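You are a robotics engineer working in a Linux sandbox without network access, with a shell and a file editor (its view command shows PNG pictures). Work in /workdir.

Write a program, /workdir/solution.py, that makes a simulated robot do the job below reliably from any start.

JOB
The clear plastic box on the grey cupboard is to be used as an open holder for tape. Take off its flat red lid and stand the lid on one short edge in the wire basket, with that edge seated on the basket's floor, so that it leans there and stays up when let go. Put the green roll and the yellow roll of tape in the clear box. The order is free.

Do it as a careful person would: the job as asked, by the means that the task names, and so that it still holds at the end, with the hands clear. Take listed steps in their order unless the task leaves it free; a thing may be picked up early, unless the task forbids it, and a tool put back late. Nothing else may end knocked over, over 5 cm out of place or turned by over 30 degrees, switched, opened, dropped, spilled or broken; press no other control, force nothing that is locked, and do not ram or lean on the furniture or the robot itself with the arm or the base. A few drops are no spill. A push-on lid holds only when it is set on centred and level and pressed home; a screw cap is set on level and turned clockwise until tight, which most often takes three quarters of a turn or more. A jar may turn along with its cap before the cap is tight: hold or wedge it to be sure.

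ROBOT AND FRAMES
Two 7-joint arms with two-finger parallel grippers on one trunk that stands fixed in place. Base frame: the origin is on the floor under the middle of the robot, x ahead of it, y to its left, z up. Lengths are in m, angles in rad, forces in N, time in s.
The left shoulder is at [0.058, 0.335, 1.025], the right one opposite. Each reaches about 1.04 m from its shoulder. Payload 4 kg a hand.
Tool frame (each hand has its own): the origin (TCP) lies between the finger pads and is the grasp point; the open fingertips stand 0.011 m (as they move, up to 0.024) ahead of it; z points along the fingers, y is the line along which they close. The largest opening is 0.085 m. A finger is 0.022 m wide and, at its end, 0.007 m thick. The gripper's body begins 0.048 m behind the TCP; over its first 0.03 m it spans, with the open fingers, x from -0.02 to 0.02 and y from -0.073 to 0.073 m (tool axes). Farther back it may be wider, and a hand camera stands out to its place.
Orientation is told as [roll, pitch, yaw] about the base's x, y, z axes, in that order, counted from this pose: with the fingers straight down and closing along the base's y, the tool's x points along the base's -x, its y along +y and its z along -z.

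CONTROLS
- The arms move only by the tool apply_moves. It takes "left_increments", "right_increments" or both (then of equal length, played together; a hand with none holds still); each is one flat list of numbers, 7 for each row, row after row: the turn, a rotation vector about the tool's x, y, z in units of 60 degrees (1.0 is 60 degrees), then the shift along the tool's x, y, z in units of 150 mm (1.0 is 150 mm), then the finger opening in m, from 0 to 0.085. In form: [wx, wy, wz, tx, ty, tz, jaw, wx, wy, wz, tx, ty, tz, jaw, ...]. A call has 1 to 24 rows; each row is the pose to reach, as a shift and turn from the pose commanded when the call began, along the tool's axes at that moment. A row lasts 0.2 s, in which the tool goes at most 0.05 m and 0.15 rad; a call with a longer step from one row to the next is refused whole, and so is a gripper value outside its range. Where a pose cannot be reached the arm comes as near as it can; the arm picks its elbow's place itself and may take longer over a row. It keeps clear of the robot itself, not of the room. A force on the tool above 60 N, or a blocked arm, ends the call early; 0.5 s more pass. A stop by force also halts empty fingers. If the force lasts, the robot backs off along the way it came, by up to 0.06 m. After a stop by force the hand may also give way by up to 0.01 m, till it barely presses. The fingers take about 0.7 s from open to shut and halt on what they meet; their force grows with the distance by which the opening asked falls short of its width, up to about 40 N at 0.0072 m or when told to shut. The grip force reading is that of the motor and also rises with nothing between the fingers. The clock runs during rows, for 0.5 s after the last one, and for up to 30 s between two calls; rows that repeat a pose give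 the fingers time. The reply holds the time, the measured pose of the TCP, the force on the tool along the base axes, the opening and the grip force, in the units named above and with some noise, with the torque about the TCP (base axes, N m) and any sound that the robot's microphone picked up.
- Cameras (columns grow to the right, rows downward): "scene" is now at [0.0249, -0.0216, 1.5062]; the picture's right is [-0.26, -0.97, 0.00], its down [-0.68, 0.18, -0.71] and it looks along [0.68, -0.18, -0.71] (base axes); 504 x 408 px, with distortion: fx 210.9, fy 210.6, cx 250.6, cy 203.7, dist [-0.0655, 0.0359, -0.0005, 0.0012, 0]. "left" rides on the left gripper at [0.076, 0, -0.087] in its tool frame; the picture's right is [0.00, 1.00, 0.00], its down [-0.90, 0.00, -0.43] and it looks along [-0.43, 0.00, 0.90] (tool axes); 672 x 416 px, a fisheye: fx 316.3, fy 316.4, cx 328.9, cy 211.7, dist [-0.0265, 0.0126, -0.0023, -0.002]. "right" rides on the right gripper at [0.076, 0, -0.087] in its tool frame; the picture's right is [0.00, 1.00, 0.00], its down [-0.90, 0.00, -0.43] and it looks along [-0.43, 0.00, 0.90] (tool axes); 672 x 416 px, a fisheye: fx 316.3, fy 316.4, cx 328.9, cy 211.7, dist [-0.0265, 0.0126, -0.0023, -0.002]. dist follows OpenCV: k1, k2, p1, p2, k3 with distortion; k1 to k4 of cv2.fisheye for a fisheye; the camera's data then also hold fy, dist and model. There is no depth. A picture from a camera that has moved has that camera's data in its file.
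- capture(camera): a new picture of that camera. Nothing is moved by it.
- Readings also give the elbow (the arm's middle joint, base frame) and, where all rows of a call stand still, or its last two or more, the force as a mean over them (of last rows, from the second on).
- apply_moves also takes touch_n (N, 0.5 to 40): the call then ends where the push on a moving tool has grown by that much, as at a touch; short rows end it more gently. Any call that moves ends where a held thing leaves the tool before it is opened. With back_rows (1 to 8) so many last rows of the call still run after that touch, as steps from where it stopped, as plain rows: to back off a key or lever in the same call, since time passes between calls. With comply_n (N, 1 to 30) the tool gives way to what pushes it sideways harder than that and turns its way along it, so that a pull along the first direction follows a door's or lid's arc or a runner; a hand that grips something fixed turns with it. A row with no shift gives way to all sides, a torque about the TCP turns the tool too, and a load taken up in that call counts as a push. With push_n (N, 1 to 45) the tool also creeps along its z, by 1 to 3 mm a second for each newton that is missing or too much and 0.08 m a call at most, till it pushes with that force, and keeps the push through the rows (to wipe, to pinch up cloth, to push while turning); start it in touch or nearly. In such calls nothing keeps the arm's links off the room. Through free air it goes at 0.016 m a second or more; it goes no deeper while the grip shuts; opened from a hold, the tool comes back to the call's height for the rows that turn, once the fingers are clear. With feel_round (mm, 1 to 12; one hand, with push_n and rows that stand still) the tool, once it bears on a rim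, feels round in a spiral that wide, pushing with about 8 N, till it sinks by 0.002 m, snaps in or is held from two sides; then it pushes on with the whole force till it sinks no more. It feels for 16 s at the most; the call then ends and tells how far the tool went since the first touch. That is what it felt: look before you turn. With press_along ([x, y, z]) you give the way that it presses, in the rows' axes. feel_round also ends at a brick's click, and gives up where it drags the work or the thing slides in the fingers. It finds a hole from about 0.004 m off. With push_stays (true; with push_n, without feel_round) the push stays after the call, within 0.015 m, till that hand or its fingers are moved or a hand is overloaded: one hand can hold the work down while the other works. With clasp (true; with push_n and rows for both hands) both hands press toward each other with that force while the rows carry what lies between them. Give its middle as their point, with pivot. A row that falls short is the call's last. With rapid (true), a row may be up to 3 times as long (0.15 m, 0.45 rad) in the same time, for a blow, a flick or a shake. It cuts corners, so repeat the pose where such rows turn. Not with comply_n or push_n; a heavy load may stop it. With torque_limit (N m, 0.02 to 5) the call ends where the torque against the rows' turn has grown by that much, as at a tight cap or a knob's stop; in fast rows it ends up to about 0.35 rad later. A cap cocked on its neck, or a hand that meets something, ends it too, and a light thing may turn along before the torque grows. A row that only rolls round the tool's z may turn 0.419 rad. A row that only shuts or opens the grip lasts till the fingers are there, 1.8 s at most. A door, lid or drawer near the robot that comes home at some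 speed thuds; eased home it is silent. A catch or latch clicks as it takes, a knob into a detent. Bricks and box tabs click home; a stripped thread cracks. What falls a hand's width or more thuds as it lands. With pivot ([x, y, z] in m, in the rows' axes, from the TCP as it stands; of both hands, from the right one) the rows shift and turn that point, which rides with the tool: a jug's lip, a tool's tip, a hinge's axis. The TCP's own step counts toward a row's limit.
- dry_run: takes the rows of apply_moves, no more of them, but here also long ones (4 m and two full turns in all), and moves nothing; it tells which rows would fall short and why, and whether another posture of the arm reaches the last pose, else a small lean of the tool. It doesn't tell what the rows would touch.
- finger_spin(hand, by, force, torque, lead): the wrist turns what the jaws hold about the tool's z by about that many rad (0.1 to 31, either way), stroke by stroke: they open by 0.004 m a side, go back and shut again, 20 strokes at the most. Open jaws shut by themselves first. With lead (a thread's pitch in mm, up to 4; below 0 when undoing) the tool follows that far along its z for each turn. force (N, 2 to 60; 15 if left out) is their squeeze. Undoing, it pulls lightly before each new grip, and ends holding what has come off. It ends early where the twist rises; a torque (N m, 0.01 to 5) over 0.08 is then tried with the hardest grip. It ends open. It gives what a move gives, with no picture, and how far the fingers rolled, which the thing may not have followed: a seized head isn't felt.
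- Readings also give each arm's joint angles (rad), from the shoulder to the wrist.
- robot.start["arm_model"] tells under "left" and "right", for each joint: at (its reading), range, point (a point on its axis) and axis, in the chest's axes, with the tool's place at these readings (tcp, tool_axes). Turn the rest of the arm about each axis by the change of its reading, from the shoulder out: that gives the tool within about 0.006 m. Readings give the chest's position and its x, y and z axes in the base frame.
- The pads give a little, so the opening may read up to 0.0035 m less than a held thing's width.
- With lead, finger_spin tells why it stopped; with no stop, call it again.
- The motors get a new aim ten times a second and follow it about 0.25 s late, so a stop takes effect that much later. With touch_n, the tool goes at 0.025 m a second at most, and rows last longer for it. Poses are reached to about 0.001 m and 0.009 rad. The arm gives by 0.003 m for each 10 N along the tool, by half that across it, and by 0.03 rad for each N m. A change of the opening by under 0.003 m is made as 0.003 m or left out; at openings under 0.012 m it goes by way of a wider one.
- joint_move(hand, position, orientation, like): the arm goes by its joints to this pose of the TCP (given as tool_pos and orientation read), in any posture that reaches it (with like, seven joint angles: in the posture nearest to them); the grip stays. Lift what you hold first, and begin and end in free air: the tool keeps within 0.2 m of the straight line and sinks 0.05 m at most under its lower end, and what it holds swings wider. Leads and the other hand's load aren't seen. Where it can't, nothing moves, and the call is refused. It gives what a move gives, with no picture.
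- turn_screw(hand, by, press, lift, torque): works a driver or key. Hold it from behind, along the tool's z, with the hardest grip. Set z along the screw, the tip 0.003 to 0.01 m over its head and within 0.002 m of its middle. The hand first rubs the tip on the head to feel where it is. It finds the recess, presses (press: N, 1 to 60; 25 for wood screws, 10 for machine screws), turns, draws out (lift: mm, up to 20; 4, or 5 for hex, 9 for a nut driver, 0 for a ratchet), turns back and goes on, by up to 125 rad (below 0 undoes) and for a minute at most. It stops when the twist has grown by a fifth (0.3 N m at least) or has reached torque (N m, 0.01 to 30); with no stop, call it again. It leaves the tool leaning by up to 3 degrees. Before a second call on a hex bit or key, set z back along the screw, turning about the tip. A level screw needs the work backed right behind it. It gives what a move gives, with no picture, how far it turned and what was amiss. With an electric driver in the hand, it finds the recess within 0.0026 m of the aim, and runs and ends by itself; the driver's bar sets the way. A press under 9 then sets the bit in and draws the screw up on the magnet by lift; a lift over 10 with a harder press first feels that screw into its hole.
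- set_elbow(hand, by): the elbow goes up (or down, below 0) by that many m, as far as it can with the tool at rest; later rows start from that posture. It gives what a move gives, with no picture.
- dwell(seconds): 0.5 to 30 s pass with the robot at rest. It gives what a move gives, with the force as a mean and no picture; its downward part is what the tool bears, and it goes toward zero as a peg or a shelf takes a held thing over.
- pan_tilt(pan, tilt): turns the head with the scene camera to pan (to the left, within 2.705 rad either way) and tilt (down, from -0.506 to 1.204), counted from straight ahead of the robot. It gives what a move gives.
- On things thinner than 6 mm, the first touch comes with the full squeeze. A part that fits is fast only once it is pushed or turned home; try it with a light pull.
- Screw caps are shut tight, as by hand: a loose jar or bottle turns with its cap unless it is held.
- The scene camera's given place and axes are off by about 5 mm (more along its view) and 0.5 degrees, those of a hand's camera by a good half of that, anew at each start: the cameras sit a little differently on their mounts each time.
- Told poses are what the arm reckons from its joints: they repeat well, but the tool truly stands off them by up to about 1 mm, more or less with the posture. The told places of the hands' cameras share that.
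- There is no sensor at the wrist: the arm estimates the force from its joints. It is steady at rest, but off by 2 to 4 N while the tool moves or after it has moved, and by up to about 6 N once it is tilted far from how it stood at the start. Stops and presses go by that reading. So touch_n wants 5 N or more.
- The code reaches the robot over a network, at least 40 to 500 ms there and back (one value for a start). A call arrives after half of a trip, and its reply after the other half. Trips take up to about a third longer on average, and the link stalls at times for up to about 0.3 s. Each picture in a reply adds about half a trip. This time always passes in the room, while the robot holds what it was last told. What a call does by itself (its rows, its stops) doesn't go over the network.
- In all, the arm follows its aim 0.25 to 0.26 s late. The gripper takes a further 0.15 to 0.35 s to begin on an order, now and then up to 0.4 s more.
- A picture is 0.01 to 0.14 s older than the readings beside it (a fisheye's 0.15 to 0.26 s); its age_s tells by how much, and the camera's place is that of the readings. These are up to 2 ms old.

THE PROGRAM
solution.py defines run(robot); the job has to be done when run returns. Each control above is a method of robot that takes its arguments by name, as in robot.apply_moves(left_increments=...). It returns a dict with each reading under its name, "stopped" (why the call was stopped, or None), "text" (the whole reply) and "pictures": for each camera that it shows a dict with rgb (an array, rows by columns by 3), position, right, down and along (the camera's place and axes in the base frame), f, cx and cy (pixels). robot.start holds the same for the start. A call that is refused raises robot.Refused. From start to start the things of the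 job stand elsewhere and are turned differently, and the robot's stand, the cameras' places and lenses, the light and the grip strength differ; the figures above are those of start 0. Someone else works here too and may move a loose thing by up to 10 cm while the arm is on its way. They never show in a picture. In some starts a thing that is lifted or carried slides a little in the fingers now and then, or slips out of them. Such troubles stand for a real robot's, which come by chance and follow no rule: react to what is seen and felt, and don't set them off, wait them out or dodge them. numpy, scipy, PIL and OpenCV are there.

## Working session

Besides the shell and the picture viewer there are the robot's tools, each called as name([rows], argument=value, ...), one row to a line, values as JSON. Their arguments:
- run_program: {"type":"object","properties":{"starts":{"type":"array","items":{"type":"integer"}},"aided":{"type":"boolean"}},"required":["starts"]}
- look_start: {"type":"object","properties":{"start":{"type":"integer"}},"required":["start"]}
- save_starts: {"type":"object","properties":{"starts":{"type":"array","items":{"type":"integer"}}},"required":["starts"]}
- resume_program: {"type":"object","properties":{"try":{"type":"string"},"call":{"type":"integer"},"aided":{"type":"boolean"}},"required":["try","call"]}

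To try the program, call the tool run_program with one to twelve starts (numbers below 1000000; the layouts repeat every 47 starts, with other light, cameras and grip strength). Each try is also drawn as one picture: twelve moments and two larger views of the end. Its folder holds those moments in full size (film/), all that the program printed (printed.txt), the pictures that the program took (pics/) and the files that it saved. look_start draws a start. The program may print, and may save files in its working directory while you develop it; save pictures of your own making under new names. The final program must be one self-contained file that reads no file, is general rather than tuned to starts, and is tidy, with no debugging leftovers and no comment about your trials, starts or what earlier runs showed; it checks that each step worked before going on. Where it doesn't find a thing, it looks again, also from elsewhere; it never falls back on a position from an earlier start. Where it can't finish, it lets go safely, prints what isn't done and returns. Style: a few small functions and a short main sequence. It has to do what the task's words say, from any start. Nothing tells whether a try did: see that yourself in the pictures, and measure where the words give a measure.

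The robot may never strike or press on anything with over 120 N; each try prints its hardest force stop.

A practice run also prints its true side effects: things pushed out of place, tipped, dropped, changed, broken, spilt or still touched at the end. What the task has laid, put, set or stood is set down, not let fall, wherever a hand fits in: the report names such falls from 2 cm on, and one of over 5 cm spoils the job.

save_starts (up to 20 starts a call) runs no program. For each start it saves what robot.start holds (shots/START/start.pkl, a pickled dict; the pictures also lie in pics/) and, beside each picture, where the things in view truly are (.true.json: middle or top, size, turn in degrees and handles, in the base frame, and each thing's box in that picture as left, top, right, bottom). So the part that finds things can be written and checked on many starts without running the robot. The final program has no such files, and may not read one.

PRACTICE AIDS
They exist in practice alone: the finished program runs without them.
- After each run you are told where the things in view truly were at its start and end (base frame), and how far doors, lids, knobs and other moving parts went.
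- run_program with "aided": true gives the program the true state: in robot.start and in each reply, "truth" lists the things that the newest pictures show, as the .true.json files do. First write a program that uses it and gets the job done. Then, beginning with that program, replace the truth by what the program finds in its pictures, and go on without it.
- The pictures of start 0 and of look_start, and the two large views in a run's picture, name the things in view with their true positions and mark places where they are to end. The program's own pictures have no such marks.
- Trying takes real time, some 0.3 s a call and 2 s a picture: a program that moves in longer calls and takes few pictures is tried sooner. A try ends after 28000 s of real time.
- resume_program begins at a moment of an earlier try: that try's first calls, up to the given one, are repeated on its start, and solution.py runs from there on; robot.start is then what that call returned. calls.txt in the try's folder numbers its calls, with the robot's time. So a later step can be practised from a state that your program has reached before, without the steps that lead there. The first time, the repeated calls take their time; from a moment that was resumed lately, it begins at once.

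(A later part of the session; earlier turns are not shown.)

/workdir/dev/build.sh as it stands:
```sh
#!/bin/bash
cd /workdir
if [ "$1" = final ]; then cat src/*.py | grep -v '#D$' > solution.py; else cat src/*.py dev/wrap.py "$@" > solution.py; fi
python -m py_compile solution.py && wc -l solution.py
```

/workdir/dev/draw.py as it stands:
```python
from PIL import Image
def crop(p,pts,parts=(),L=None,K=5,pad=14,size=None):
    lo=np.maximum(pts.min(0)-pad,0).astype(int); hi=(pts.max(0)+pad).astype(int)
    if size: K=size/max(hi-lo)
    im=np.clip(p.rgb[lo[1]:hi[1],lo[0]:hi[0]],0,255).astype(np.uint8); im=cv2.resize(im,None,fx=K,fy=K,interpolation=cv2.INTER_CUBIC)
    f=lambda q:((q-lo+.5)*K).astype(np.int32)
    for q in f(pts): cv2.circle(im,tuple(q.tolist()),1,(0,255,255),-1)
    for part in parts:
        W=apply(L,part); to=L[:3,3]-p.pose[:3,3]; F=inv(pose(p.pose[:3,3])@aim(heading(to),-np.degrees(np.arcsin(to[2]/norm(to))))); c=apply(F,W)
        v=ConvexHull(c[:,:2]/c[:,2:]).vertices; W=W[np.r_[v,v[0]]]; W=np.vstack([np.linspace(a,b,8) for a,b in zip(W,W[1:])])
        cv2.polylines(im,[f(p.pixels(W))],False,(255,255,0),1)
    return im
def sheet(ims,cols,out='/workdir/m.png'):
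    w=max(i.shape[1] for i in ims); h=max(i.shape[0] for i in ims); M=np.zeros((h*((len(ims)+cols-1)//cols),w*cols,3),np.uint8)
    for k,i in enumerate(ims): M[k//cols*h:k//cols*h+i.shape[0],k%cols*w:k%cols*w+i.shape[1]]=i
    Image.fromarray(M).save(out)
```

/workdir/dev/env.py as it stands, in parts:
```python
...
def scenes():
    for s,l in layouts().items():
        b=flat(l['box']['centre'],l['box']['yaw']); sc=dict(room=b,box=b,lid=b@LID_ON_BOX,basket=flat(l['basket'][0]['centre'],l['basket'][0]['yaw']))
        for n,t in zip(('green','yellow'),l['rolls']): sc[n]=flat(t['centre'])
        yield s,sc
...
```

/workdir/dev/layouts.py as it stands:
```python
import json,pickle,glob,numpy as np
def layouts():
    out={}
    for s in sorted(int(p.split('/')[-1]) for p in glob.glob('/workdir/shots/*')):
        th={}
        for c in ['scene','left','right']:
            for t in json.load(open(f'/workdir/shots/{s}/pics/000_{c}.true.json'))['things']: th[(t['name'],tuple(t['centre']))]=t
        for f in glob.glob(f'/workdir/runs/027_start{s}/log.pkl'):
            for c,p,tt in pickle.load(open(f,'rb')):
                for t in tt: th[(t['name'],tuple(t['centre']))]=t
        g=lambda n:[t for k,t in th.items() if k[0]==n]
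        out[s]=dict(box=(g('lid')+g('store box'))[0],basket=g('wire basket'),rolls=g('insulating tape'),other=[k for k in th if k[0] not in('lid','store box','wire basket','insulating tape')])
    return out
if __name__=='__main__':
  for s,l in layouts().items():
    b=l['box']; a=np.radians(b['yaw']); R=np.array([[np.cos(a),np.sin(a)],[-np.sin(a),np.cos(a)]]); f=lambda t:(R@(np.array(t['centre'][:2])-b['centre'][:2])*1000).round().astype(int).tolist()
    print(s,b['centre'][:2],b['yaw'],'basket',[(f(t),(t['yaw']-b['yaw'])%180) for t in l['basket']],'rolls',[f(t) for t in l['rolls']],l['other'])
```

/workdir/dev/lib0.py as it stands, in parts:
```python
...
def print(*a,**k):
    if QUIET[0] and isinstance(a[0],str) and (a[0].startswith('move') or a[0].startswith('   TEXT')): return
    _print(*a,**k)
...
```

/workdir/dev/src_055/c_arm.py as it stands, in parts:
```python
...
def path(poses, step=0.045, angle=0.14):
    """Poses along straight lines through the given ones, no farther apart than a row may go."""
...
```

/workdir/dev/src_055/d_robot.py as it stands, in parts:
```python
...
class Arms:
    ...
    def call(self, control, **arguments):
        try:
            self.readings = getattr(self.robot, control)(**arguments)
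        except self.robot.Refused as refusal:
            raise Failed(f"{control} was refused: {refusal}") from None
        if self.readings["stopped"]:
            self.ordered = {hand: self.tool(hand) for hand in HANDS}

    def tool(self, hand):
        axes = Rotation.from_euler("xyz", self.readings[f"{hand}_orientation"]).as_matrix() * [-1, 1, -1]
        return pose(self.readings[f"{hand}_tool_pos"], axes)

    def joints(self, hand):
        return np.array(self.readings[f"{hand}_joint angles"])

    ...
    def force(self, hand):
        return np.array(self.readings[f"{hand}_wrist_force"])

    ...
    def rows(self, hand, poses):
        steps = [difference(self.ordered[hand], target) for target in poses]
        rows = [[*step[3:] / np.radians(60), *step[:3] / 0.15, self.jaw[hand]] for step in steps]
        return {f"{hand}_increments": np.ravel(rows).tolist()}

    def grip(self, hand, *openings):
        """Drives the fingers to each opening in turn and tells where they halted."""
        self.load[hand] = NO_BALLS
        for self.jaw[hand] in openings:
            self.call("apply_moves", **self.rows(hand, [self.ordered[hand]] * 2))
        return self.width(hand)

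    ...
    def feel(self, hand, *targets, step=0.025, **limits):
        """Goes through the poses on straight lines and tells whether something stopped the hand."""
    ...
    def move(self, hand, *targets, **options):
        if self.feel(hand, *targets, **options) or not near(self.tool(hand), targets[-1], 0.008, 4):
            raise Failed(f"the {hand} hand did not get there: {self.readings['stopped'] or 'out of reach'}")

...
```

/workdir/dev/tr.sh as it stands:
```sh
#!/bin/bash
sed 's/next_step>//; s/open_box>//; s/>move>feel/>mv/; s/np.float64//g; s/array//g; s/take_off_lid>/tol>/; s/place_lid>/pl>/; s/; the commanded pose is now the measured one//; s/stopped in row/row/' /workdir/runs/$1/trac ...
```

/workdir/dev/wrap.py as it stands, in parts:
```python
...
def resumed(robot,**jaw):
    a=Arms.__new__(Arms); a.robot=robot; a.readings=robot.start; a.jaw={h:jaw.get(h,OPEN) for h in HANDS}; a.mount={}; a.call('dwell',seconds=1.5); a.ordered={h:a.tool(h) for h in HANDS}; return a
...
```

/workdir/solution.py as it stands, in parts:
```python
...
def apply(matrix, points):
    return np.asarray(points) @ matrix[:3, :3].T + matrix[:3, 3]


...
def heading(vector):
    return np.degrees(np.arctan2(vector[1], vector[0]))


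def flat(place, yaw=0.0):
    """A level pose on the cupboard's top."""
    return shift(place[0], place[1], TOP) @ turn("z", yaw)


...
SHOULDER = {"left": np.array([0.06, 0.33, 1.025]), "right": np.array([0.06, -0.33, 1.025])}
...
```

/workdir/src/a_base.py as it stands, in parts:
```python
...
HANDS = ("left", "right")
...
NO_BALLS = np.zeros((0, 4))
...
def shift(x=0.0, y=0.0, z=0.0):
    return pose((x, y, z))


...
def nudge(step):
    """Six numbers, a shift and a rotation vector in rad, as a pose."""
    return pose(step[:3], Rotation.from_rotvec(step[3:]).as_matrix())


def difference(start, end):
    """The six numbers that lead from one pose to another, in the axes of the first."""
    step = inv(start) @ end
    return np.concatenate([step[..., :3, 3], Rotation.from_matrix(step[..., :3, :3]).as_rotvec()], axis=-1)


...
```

View /workdir/runs/055_start39/film.png

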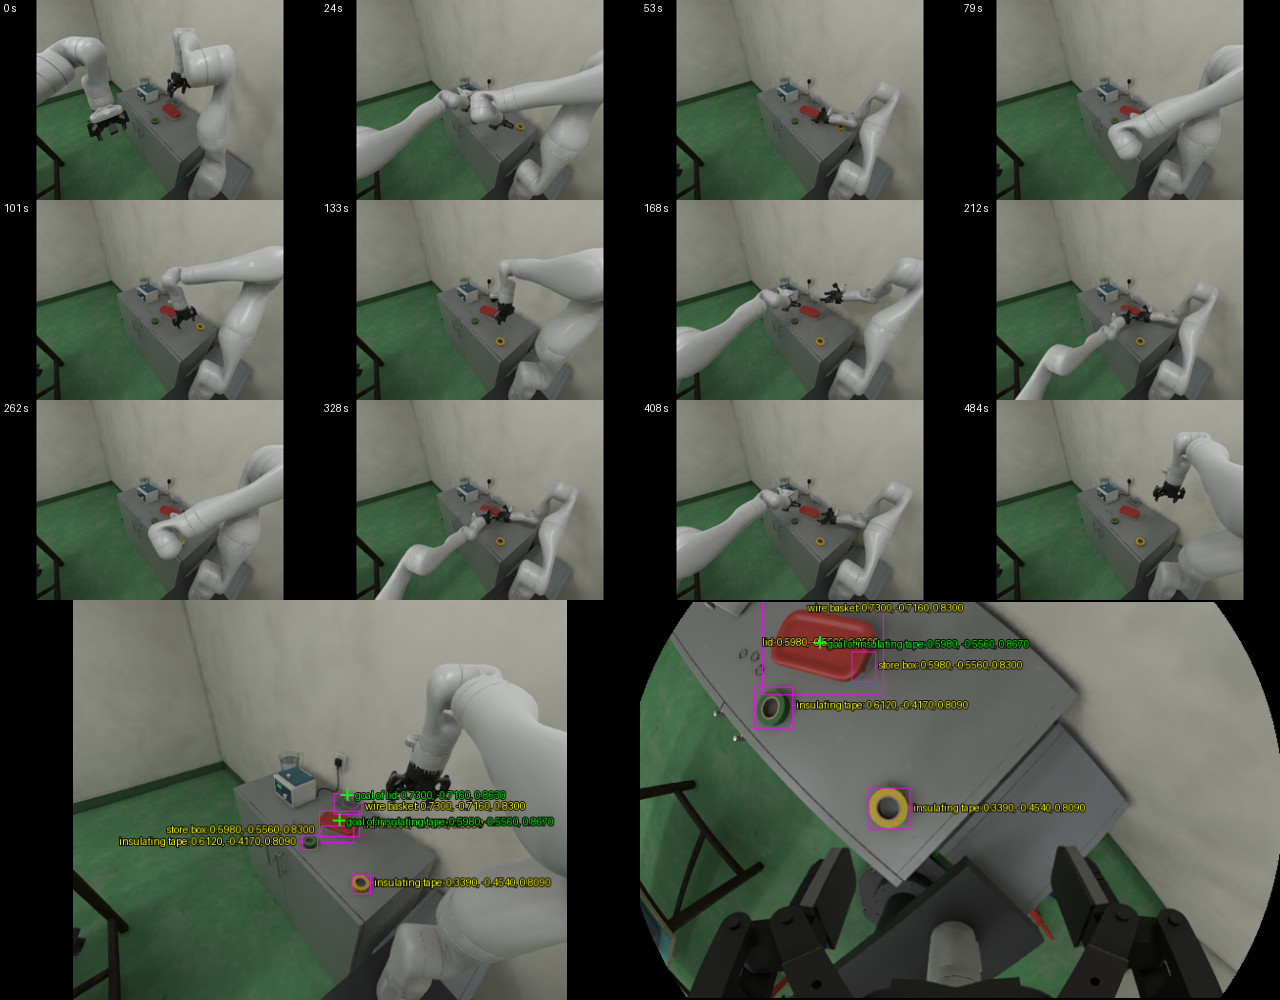

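```bash
cd /workdir && ls runs/055_start39 runs/055_start39/film; cut -c1-110 runs/055_start39/calls.txt | grep -n -i -B6 "blocked" | head -40; head -5 runs/055_start39/calls.txt; cat dev/env.py
```

```text
runs/055_start39:
calls.txt
film
film.png
pics
printed.txt
solution.py

runs/055_start39/film:
00_0s.png
01_24s.png
02_53s.png
03_79s.png
04_101s.png
05_133s.png
06_168s.png
07_212s.png
08_262s.png
09_328s.png
10_408s.png
11_484s.png
1 4.1 s joint_move
2 6.8 s joint_move
3 9.3 s joint_move
4 12.2 s joint_move
5 13.0 s apply_moves
import sys,time,glob,pickle; sys.path.insert(0,'/workdir/dev')
import traceback
def note(*a): pass
note_scene=note
exec(''.join(open(f).read() for f in sorted(glob.glob('/workdir/src/*.py'))))
np.set_printoptions(suppress=True,linewidth=200,precision=3)
from layouts import layouts
def scenes():
    for s,l in layouts().items():
        b=flat(l['box']['centre'],l['box']['yaw']); sc=dict(room=b,box=b,lid=b@LID_ON_BOX,basket=flat(l['basket'][0]['centre'],l['basket'][0]['yaw']))
        for n,t in zip(('green','yellow'),l['rolls']): sc[n]=flat(t['centre'])
        yield s,sc
exec(open('/workdir/dev/draw.py').read())
def pics(run):
    s=int(run.split('start')[1]); out=[]
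    st=pickle.load(open((glob.glob(f'/workdir/shots/{s}/start.pkl')+[f'/workdir/runs/{run}/start.pkl'])[0],'rb'))
    class R: start=st
    a=Arms(R)
    for n,h,d,t in pickle.load(open(f'/workdir/runs/{run}/pics.pkl','rb')):
        p=Picture(d); p.tool=p.pose@inv(CAMERA); p.screens=placed(hand_balls(OPEN),p.tool); p.pose=p.pose@a.mount.get(h,np.eye(4)); p.truth={x['name']:x for x in t or []}; p.all=t; p.hand=h; p.n=n; p.raw=d['rgb']; out.append(p)
    return [None]+out
```

```bash
cd /workdir && cp solution.py dev/final_055.py && dev/build.sh && cat dev/layouts.py && python - <<'E'
exec(open('/workdir/dev/env.py').read())
for s,sc in scenes():
    b=sc['box']
    if abs(heading(b[:,0])-45)>9: print(s,b[:2,3],round(heading(b[:,0])), 'Lsh',apply(inv(b),SHOULDER['left'])[:2],'Rsh',apply(inv(b),SHOULDER['right'])[:2])
b=flat((0.598,-0.575),4); print(39,apply(inv(b),SHOULDER['left'])[:2],apply(inv(b),SHOULDER['right'])[:2])
E
```

```text
1558 solution.py
import json,pickle,glob,numpy as np
def layouts():
    out={}
    for s in sorted(int(p.split('/')[-1]) for p in glob.glob('/workdir/shots/*')):
        th={}
        for c in ['scene','left','right']:
            for t in json.load(open(f'/workdir/shots/{s}/pics/000_{c}.true.json'))['things']: th[(t['name'],tuple(t['centre']))]=t
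        for f in glob.glob(f'/workdir/runs/027_start{s}/log.pkl'):
            for c,p,tt in pickle.load(open(f,'rb')):
                for t in tt: th[(t['name'],tuple(t['centre']))]=t
        g=lambda n:[t for k,t in th.items() if k[0]==n]
        out[s]=dict(box=(g('lid')+g('store box'))[0],basket=g('wire basket'),rolls=g('insulating tape'),other=[k for k in th if k[0] not in('lid','store box','wire basket','insulating tape')])
    return out
if __name__=='__main__':
  for s,l in layouts().items():
    b=l['box']; a=np.radians(b['yaw']); R=np.array([[np.cos(a),np.sin(a)],[-np.sin(a),np.cos(a)]]); f=lambda t:(R@(np.array(t['centre'][:2])-b['centre'][:2])*1000).round().astype(int).tolist()
    print(s,b['centre'][:2],b['yaw'],'basket',[(f(t),(t['yaw']-b['yaw'])%180) for t in l['basket']],'rolls',[f(t) for t in l['rolls']],l['other'])
1 [0.623 0.523] 90 Lsh [-0.193  0.563] Rsh [-0.853  0.563]
16 [0.66  0.537] 86 Lsh [-0.248  0.584] Rsh [-0.907  0.538]
39 [-0.474  0.94 ] [-0.52   0.282]
```

run_program(starts=[39], aided=true)

```text
start 39: the program ran to its end; ended at 495 s after 235 calls; force stops 0; side effects: none; picture: runs/056_start39/film.png
truly, at the start (base frame, m): store box middle [0.598, -0.575, 0.83], turned 4.0 degrees; lid middle [0.598, -0.575, 0.859], turned 4.0 degrees; wire basket middle [0.73, -0.716, 0.83], turned 12.0 degrees; insulating tape middle [0.612, -0.417, 0.809], turned -11.0 degrees; insulating tape middle [0.349, -0.678, 0.809], turned 2.0 degrees
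truly, at the end (base frame, m): store box middle [0.599, -0.556, 0.83], turned 25.0 degrees; lid middle [0.599, -0.556, 0.859], turned 25.0 degrees; wire basket middle [0.73, -0.716, 0.83], turned 12.0 degrees; insulating tape middle [0.612, -0.417, 0.809], turned -11.0 degrees; insulating tape middle [0.34, -0.454, 0.809], turned -33.0 degrees
truly, parts that move: cleaner timer dial turns from 0 (shut) to 150 (open) degrees: 0 at the start, 0 to 0 on the way, 0 at the end; cleaner lid turns from 0 (shut) to 105 (open) degrees: -0 at the start, -0 to -0 on the way, -0 at the end; cleaner start key slides from 0 (shut) to 2 (open) mm: -0 at the start, -0 to -0 on the way, -0 at the end; right low cupboard door turns from 0 (shut) to 108 (open) degrees: 0 at the start, 0 to 0 on the way, 0 at the end
Trouble: the left hand did not get there: stopped in row 11 (left hand): the arm was blocked; the commanded pose is now the measured one
Trouble: the left hand did not get there: stopped in row 11 (left hand): the arm was blocked; the commanded pose is now the measured one
Trouble: the left hand did not get there: stopped in row 11 (left hand): the arm was blocked; the commanded pose is now the measured one
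Not done: the lid is not standing in the basket; the green roll is not in the box; the yellow roll is not in the box
```

```bash
cd /workdir && Q=1 dev/tr.sh 056_start39 200 | grep -v "# fit" | awk '/tol>/{p=1} p{print} /TROUBLE/{exit}' | head -50; Q=1 dev/tr.sh 056_start39 200 | grep -E "shove|SCENE" | head -4 | cut -c1-160
```

```text
76 t162.1 tol>travel>rise>mv right p[0.2874,-0.3881,1.0438] F[0.1,0.6,0.6] w0.0848 g0.0 q[-1.2,0.2,-2.2,2.4,0.9,1.5,-2.4]
77 t165.7 tol>travel>swing right p[0.3806,-0.4607,0.9218] F[-0.4,0.2,-1.0] w0.0848 g0.1 q[-1.4,0.3,-1.4,2.4,1.2,0.6,-1.9]
78 t168.8 tol>travel>swing right p[0.4868,-0.528,0.9618] F[0.1,1.4,-1.9] w0.0848 g0.0 q[-1.5,0.5,-0.9,2.3,1.6,-0.3,-1.4]
79 t172.2 tol>travel>swing right p[0.5043,-0.6032,1.0497] F[-1.3,3.5,-2.7] w0.0848 g0.1 q[-1.4,0.6,-0.3,1.8,1.9,-1.2,-0.8]
80 t173.9 tol>travel>mv right p[0.5041,-0.6029,0.8997] F[-1.1,1.6,-2.4] w0.0848 g0.1 q[-1.3,0.9,-0.3,1.9,1.8,-1.0,-0.4]
82 tNone tol>both_pictures>picture left PIC8
84 tNone tol>both_pictures>picture right PIC9
85 t179.7 tol>box_tipped>mv right p[0.5038,-0.6031,0.84] F[-1.7,0.9,-3.4] w0.0848 g0.0 q[-1.3,1.0,-0.3,1.9,1.8,-1.0,-0.3]
86 t182.7 tol>box_tipped>mv right p[0.5518,-0.5795,0.8222] F[-1.2,0.9,0.7] w0.0848 g0.1 q[-1.3,1.1,-0.3,1.9,1.7,-0.9,-0.3]
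87 t184.5 tol>box_tipped>grip right p[0.5514,-0.5801,0.8221] F[-1.0,0.9,0.5] w0.0776 g40.2 q[-1.3,1.1,-0.3,1.9,1.7,-0.9,-0.3]
88 t186.1 tol>box_tipped>mv right p[0.5536,-0.5845,0.8294] F[-1.5,0.0,-3.1] w0.0776 g40.4 q[-1.2,1.1,-0.3,1.8,1.8,-1.0,-0.6]
     = store box [0.602, -0.563, 0.837] y26.0 t12 [0.798, 0.876]
     = lid [0.604, -0.569, 0.866] y26.0 t12 [0.847, 0.884]
89 t186.9 tol>travel>rise>mv left p[0.5806,-0.3774,1.0435] F[-1.5,0.2,0.6] w0.0853 g0.1 q[0.9,0.9,-0.2,0.8,0.3,0.6,-0.2]
90 t192.6 tol>travel>swing left p[0.5405,-0.493,1.0953] F[-0.5,-1.2,-0.2] w0.0853 g0.1 q[0.9,1.0,-0.3,0.9,0.5,-0.1,-1.9]
91 t194.4 tol>travel>grip left p[0.5407,-0.4929,1.095] F[-0.5,-1.2,-0.2] w0.03 g0.0 q[0.9,1.0,-0.3,0.9,0.5,-0.1,-1.9]
92 t196.9 tol>travel>mv left p[0.5405,-0.4928,0.8871] F[-2.0,-1.1,-0.3] w0.03 g0.0 q[1.0,1.3,-0.0,0.9,0.3,-0.5,-1.8]
94 tNone tol>both_pictures>picture left PIC10
96 tNone tol>both_pictures>picture right PIC11
# open 0.208 -0.025 off [ 2.2531  0.078  -0.3013  0.4886  0.1444  0.6915]
97 t201.6 tol>touch_box>mv left p[0.5531,-0.5192,0.8802] F[-1.6,1.0,0.0] w0.03 g0.0 q[1.0,1.4,-0.1,0.7,0.4,-0.3,-1.8]
98 t204.7 tol>touch_box>feel left p[0.5563,-0.5276,0.8797] F[-2.1,0.5,-1.2] w0.03 g0.1 q[1.0,1.4,-0.1,0.7,0.4,-0.3,-1.9] STOP row 13 (left hand): the force on the tool changed by as much as was asked;
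     = store box [0.602, -0.567, 0.837] y25.0 t12 [0.798, 0.876]
     = lid [0.605, -0.573, 0.866] y25.0 t12 [0.847, 0.884]
# EV touch5.6
99 t205.9 tol>touch_box>mv left p[0.553,-0.5192,0.8812] F[-2.5,0.2,-0.3] w0.03 g0.1 q[1.0,1.4,-0.1,0.7,0.4,-0.3,-1.8]
100 t207.4 tol>peel_off>mv left p[0.5535,-0.5219,0.8812] F[-1.3,-0.5,-0.7] w0.03 g0.1 q[1.0,1.4,-0.1,0.7,0.4,-0.3,-1.8]
101 t208.8 tol>peel_off>grip left p[0.5535,-0.5218,0.8804] F[-1.1,1.3,-0.2] w0.0168 g40.8 q[1.0,1.4,-0.1,0.7,0.4,-0.3,-1.9]
102 t212.0 tol>peel_off>feel left p[0.5537,-0.5227,0.8819] F[-3.0,-0.8,-0.8] w0.0168 g40.2 q[1.0,1.4,-0.1,0.7,0.5,-0.3,-1.9] STOP row 11 (left hand): the arm was blocked X{'stops so far': 1, 'stopped 
# PEEL 0 0.028 False -0.343 0.017
103 t215.3 tol>peel_off>mv left p[0.5525,-0.5216,0.8828] F[0.1,-0.3,-2.6] w0.0168 g40.8 q[1.0,1.4,-0.2,0.7,0.4,-0.3,-1.8] STOP row 11 (left hand): the arm was blocked X{'stops so far': 2, 'stopped in 
104 t217.4 tol>box_tipped>draw_back>grip left p[0.5533,-0.5204,0.8816] F[-0.2,0.3,-0.1] w0.0316 g0.0 q[1.0,1.4,-0.2,0.7,0.4,-0.3,-1.8] X{'stops so far': 2}
105 t220.6 tol>box_tipped>draw_back>feel left p[0.5301,-0.4663,0.8963] F[-0.6,-1.0,-0.4] w0.0316 g0.0 q[1.0,1.2,-0.1,1.1,0.3,-0.5,-1.8] X{'stops so far': 2}
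106 t222.2 tol>box_tipped>feel right p[0.551,-0.5792,0.8246] F[-1.7,0.2,-1.4] w0.0776 g40.5 q[-1.3,1.1,-0.3,1.9,1.7,-0.9,-0.3] X{'stops so far': 2}
     = store box [0.598, -0.557, 0.833] y25.0 t0 [0.802, 0.864]
     = lid [0.598, -0.557, 0.862] y25.0 t0 [0.853, 0.871]
107 t223.1 tol>box_tipped>feel right p[0.551,-0.5797,0.8222] F[-1.0,1.3,0.1] w0.0776 g40.2 q[-1.3,1.1,-0.3,1.9,1.7,-0.9,-0.3] X{'stops so far': 2}
     = store box [0.598, -0.557, 0.83] y25.0 t0 [0.8, 0.861]
     = lid [0.598, -0.557, 0.86] y25.0 t0 [0.851, 0.868]
108 t224.5 tol>box_tipped>grip right p[0.551,-0.5797,0.8221] F[-1.3,1.0,-0.7] w0.0853 g0.0 q[-1.3,1.1,-0.3,1.9,1.7,-0.9,-0.3] X{'stops so far': 2}
109 t227.1 tol>box_tipped>mv right p[0.5028,-0.602,0.8999] F[-1.4,1.5,-2.2] w0.0853 g0.1 q[-1.3,0.9,-0.3,1.9,1.8,-1.1,-0.4] X{'stops so far': 2}
# TROUBLE the left hand did not get there: row 11 (left hand): the arm was blocked 
# SCENE lid[0, 0, 68]y0z1.00 box[0, 0, 0]y0z1.00 basket[121, -150, 0]y8z1.00 green[25, 157, 0]y138z1.00 yellow[-255, -88, 0]y107z1.00 missing 
# shove box right [ 0.     18.      0.      0.      0.     21.0015]
14 t28.5 make_way>shove>rest>rise>mv left p[0.5774,-0.3721,1.0433] F[-2.7,-1.5,-1.4] w0.0853 g0.1 q[0.9,0.9,-0.2,0.8,0.3,0.5,-0.2]
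15 t31.4 make_way>shove>rest>swing left p[0.5494,-0.0606,1.1472] F[1.3,-0.6,-0.3] w0.0853 g0.0 q[0.6,0.4,-0.1,1.3,0.2,0.9,-0.1]
```

View /workdir/runs/055_start39/film/07_212s.png

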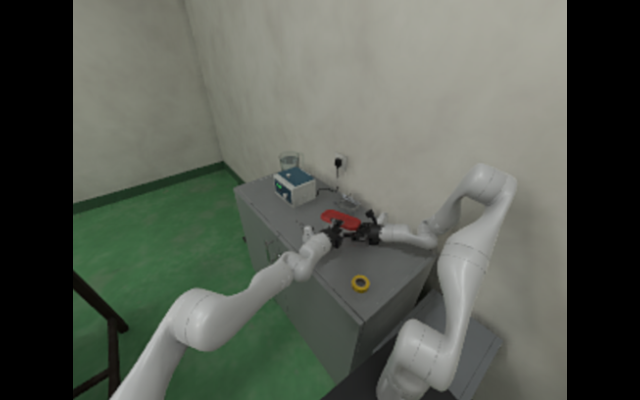

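```bash
cd /workdir && cat > dev/x9.py <<'E'
def _run(robot):
    a=resumed(robot,left=0,right=0); a.furniture={}; a.load=dict.fromkeys(HANDS,NO_BALLS)
    t0=a.tool('left'); print(a.force('left'),a.force('right'))
    print(robot.dry_run(**a.rows('left',[shift(z=0.03)@t0]))['text'])
    for dz in (2,4,6,8,10,13,16,20,25):
        p=shift(z=dz/1000)@t0
        a.call('apply_moves',**a.rows('left',[p]*4))
        if not a.readings['stopped']: a.ordered['left']=p
        print(dz,((a.tool('left')[:3,3]-t0[:3,3])*1e3).round(1),a.force('left'),a.force('right'),a.readings['stopped'],a.readings.get('heard'))
    print(a.readings['text'][-700:])
E
dev/build.sh dev/x9.py; sed -n 99,103p runs/056_start39/calls.txt
```

```text
1568 solution.py
99 205.9 s apply_moves
100 207.4 s apply_moves
101 208.8 s apply_moves
102 212.0 s apply_moves
103 215.3 s apply_moves
```

resume_program(try="056_start39", call=101, aided=true)

```text
start 39: the program ran to its end; ended at 224 s after 11 calls; force stops 0; side effects: store box is still touched; store box/cap is still touched; picture: runs/057_start39/film.png
truly, at the start (base frame, m): store box middle [0.598, -0.575, 0.83], turned 4.0 degrees; lid middle [0.598, -0.575, 0.859], turned 4.0 degrees; wire basket middle [0.73, -0.716, 0.83], turned 12.0 degrees; insulating tape middle [0.612, -0.417, 0.809], turned -11.0 degrees; insulating tape middle [0.349, -0.678, 0.809], turned 2.0 degrees
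truly, at the end (base frame, m): store box middle [0.602, -0.565, 0.838], turned 25.0 degrees; lid middle [0.604, -0.571, 0.866], turned 25.0 degrees; wire basket middle [0.73, -0.716, 0.83], turned 12.0 degrees; insulating tape middle [0.612, -0.417, 0.809], turned -11.0 degrees; insulating tape middle [0.34, -0.454, 0.809], turned -33.0 degrees; ultrasonic cleaner cord middle [0.882, -0.712, 0.836]; cleaner timer dial middle [0.901, -0.459, 0.862], turned to 0.0 degrees (shut 0.0, open 150.0); ultrasonic cleaner plug middle [0.863, -0.764, 0.98], turned -176.0 degrees; ultrasonic cleaner middle [0.947, -0.539, 0.861], turned -176.0 degrees; cleaner lid middle [0.947, -0.547, 0.926], turned to -0.0 degrees (shut 0.0, open 105.0)
truly, parts that move: cleaner timer dial turns from 0 (shut) to 150 (open) degrees: 0 at the start, 0 to 0 on the way, 0 at the end; cleaner lid turns from 0 (shut) to 105 (open) degrees: -0 at the start, -0 to -0 on the way, -0 at the end; right low cupboard door turns from 0 (shut) to 108 (open) degrees: 0 at the start, 0 to 0 on the way, 0 at the end; top drawer slides from 0 (shut) to 315 (open) mm: 0 at the start, 0 to 0 on the way, 0 at the end
[-1.   1.  -1.1] [-1.2  0.7 -1. ]
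every row is in reach
2 [-0.2  0.4  0.1] [-1.1 -0.2 -2.2] [-0.5  1.4  0.4] None None
4 [-0.2  0.4  0.4] [-0.4 -2.2 -2.7] [-2.1  2.  -0.7] None None
6 [-0.3  0.6  0.3] [-0.3 -2.6 -1.9] [-1.6  2.3 -0.5] None None
8 [0.  0.5 0.4] [ 0.1 -1.5 -1.2] [-1.9  2.4 -1.1] None None
10 [-0.3  0.8  0.3] [-0.7 -2.8 -1.6] [-3.8  4.2 -0.7] None None
13 [-0.2  0.8  0.3] [-0.6 -1.7 -0.9] [-2.8  4.7 -0.7] None None
16 [-0.4  0.8  0.3] [-0.4 -2.2 -1.3] [-3.2  5.1 -0.8] None None
20 [-0.3  1.8  0.3] [-0.2 -3.  -2.1] [-4.4  4.8  0.4] None None
25 [-0.4  2.   0.6] [-0.2 -3.2 -2. ] [-4.8  4.9  0.3] None None
dth: 0.0168
left_gripper_force: 40.9
left_joint angles: [0.969, 1.368, -0.103, 0.73, 0.442, -0.302, -1.862]
left_elbow: [0.298, -0.0058, 1.1099]
right_tool_pos: [0.5538, -0.5859, 0.8297]
right_orientation: [-0.56, 1.166, 3.053]
right_wrist_force: [-4.8, 4.9, 0.3]
right_mean force: [-4.87, 4.75, 0.56]
right_ft_torque: [0.42, -0.47, -0.24]
right_grip_width: 0.0776
right_gripper_force: 40.3
right_joint angles: [-1.227, 1.091, -0.297, 1.756, 1.806, -1.011, -0.604]
right_elbow: [0.1811, -0.6831, 1.22]
left joints allow a turn about the tool's z of: [6.283, -4.712]
chest position: [-0.0, 0.0001, 1.0248]
chest axes: [[1.0, 0.0, 0.0], [0.0, 1.0, 0.0], [0.0, 0.0, 1.0]]
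head pan, tilt: [-0.604, 0.621]
```

```bash
cd /workdir && cat > dev/x9.py <<'E'
def _run(robot):
    a=resumed(robot,left=0,right=0); a.furniture={}; a.load=dict.fromkeys(HANDS,NO_BALLS)
    t0=a.tool('left'); r0=a.tool('right')
    def up(t0,dzs):
        for dz in dzs:
            p=shift(z=dz/1000)@t0
            a.call('apply_moves',**a.rows('left',[p]*4))
            if not a.readings['stopped']: a.ordered['left']=p
            print(' ',dz,((a.tool('left')[:3,3]-t0[:3,3])*1e3).round(1),a.force('left'),a.force('right'),a.readings['stopped'],a.readings.get('heard'))
            if a.readings.get('heard'): return True
    a.grip('left',0.03); b=t0@shift(z=-0.012); a.feel('left',b,step=0.004); print('free'); up(b,(0,2,5,10)); a.feel('left',b,t0,step=0.003); a.grip('left',0)
    d=SHOULDER['left']-t0[:3,3]; d[2]=0; d/=norm(d)
    for s in (0.02,0.04,0.07,0.1,0.13,0.16):
        m=shift(*d*s)@shift(z=0.025)
        ls=path([a.ordered['left'],m@t0],0.005); rs=[a.ordered['right']@nudge(difference(a.ordered['right'],m@r0)*(i+1)/len(ls)) for i in range(len(ls))]
        a.call('apply_moves',**a.rows('left',ls),**a.rows('right',rs)); a.ordered={'left':m@t0,'right':m@r0}
        print('reach',norm((a.tool('left')[:3,3]-SHOULDER['left'])[:2]).round(3),a.joints('left').round(2),a.readings['stopped'])
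        if up(m@t0,(0,3,6,10,15,22)): break
        a.feel('left',m@t0,step=0.004)
E
dev/build.sh dev/x9.py
```

```text
1577 solution.py
```

resume_program(try="056_start39", call=101, aided=true)

```text
start 39: the program ran to its end; ended at 282 s after 48 calls; force stops 0; side effects: store box was pushed out of place; store box is still touched; store box/cap is still touched; picture: runs/058_start39/film.png
truly, at the start (base frame, m): store box middle [0.598, -0.575, 0.83], turned 4.0 degrees; lid middle [0.598, -0.575, 0.859], turned 4.0 degrees; wire basket middle [0.73, -0.716, 0.83], turned 12.0 degrees; insulating tape middle [0.612, -0.417, 0.809], turned -11.0 degrees; insulating tape middle [0.349, -0.678, 0.809], turned 2.0 degrees
truly, at the end (base frame, m): store box middle [0.537, -0.455, 0.863], turned 25.0 degrees; lid middle [0.539, -0.461, 0.915], turned 25.0 degrees; wire basket middle [0.73, -0.716, 0.83], turned 12.0 degrees; insulating tape middle [0.612, -0.417, 0.809], turned -11.0 degrees; insulating tape middle [0.34, -0.454, 0.809], turned -33.0 degrees; cleaner timer dial middle [0.901, -0.459, 0.862], turned to 0.0 degrees (shut 0.0, open 150.0); right low cupboard door middle [0.482, -0.349, 0.441], turned to 0.0 degrees (shut 0.0, open 108.0)
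truly, parts that move: cleaner timer dial turns from 0 (shut) to 150 (open) degrees: 0 at the start, 0 to 0 on the way, 0 at the end; cleaner lid turns from 0 (shut) to 105 (open) degrees: -0 at the start, -0 to -0 on the way, -0 at the end; right low cupboard door turns from 0 (shut) to 108 (open) degrees: 0 at the start, 0 to 0 on the way, 0 at the end
] [-2.2  1.1 -1.9] None None
  2 [-0.3  0.   1.8] [-0.6 -0.2  0. ] [-2.   1.1 -1.8] None None
  5 [-0.3  0.1  4.8] [-2.2 -1.1 -0.6] [-2.1  1.1 -1.9] None None
  10 [-0.5 -0.1  9.5] [-1.3  0.  -0.5] [-2.1  1.2 -1.9] None None
reach 0.964 [ 0.97  1.28 -0.07  0.88  0.36 -0.38 -1.8 ] None
  0 [-0.2  0.6 -0.4] [-0.6 -0.4 -4.3] [-0.9  2.4  0.1] None None
  3 [-0.3  0.8  0.1] [-1.5 -1.8 -4.7] [-1.2  2.1  1.8] None None
  6 [-0.5  0.7  0.1] [-0.7 -0.5 -4.2] [-2.   3.1  2.2] None None
  10 [-0.8  0.9  0.4] [-0.5 -2.3 -4.6] [-2.9  2.8  3. ] None None
  15 [-0.5  0.9  0.6] [-1.2 -2.4 -4.8] [-2.1  3.1  3.1] None None
  22 [-0.8  1.2  0.8] [ 0.4 -2.5 -5.6] [-2.2  4.4  2.5] None None
reach 0.944 [ 0.98  1.23 -0.03  1.    0.31 -0.46 -1.78] None
  0 [-0.2  0.1 -0.1] [-1.  -0.2 -2.8] [-1.4 -1.  -1.7] None None
  3 [-0.5  0.4  1. ] [-0.2 -0.3 -6.8] [-1.9  0.   0.2] None None
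  6 [-0.8  0.2  1.1] [ 0.5 -0.2 -6.7] [-2.6 -0.1  0.2] None None
  10 [-0.8  0.8  1.2] [ 1.3 -2.  -6.6] [-3.   0.6  0.6] None None
  15 [-0.8  0.5  1.3] [ 0.6 -1.7 -6.3] [-3.3  0.8  0.4] None None
  22 [-0.7  1.5  1.6] [ 0.6 -1.4 -6.4] [-3.7  0.7  1.7] None None
reach 0.914 [ 0.99  1.17 -0.01  1.17  0.26 -0.57 -1.75] None
  0 [-0.2  0.2 -0.4] [-0.4  0.1 -0.9] [-0.3 -1.2 -2.6] None None
  3 [-0.1  0.5  0.7] [-0.6  0.2 -2.8] [-1.7  0.  -0.4] None None
  6 [-0.2  0.3  1.9] [-1.3  0.4 -5.9] [-2.5 -0.9  2.3] None None
  10 [-0.5  1.1  2.2] [-0.6 -0.7 -5.9] [-2.7  0.5  2.6] None None
  15 [-0.6  1.1  2.4] [ 0.4 -0.2 -6.9] [-3.2  1.2  2.7] None None
  22 [-1.   1.5  2.7] [ 0.8 -1.8 -7. ] [-3.3  2.8  3.2] None None
reach 0.884 [ 1.    1.12  0.    1.31  0.23 -0.66 -1.73] None
  0 [-0.4  0.3 -0.2] [ 0.6 -0.8 -1. ] [-1.9  1.4 -2.2] None None
  3 [-0.5  0.4  0.9] [-0.3 -1.1 -4.8] [-1.3  1.8  1. ] None None
  6 [-0.3  0.6  2.7] [ 0.3 -0.4 -9.1] [-1.4  2.5  3.8] None None
  10 [-0.7  0.4  2.9] [ 1.4 -0.2 -9.3] [-2.2  2.3  4. ] None None
  15 [-0.8  1.2  3. ] [ 1.4 -1.5 -9.3] [-2.1  3.5  4.4] None None
  22 [-0.9  1.2  3.2] [ 1.2 -1.8 -8.7] [-2.4  3.1  4.5] None None
reach 0.854 [ 0.99  1.08  0.    1.44  0.22 -0.75 -1.7 ] None
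  0 [-0.3  0.3 -0.3] [ 0.6  0.7 -2.1] [-2.4  0.8 -2.8] None None
  3 [-0.6  0.7  0.9] [ 1.6  0.  -4.6] [-2.9  0.9 -0.1] None None
  6 [-0.6  0.3  2.8] [ 1.2  1.2 -9.1] [-3.   0.9  3.2] None None
  10 [-0.7  0.5  4.1] [  1.3   1.3 -11.6] [-3.8  0.8  6.9] None None
  15 [-0.8  0.6  4.3] [  1.8   1.  -11.7] [-4.3  1.1  6.9] None None
  22 [-0.9 -0.5 24.1] [-0.6 -1.  -2.1] [-0.4  1.8 -2.9] None pop
```

```bash
cd /workdir && grep -c "peel_off.*blocked" runs/*/trace.txt | grep -v ":0"; cat > dev/x10.py <<'E'
class Done(BaseException): pass
def peel_off(arms, in_hand, grip):
    lid = arms.tool("right") @ in_hand; F0=arms.force('left')
    arms.move("left", lid@grip, step=0.004); arms.grip("left", 0); t0=arms.tool('left'); out=[]
    for z in (2,4,5,6,7,8,9,10,11,12,14,16,19,23,28):
        p=lid@shift(0,min(z/6,2)/1000,z/1000)@grip
        arms.call('apply_moves',**arms.rows('left',[p]*3))
        if not arms.readings['stopped']: arms.ordered['left']=p
        out.append('%d:%.0f/%.0f'%(z,(F0-arms.force('left'))@lid[:3,2],1e3*(arms.tool('left')-t0)[:3,3]@lid[:3,2]))
        if arms.readings.get('heard'): break
    print('reach',norm((t0[:3,3]-SHOULDER['left'])[:2]).round(3),'tip',lid[2,1].round(2),' '.join(out),arms.readings.get('heard'))
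    raise Done()
_r=_run
def _run(robot):
    try: _r(robot)
    except Done: pass
E
dev/build.sh dev/x10.py
```

```text
runs/056_start39/trace.txt:6
1574 solution.py
```

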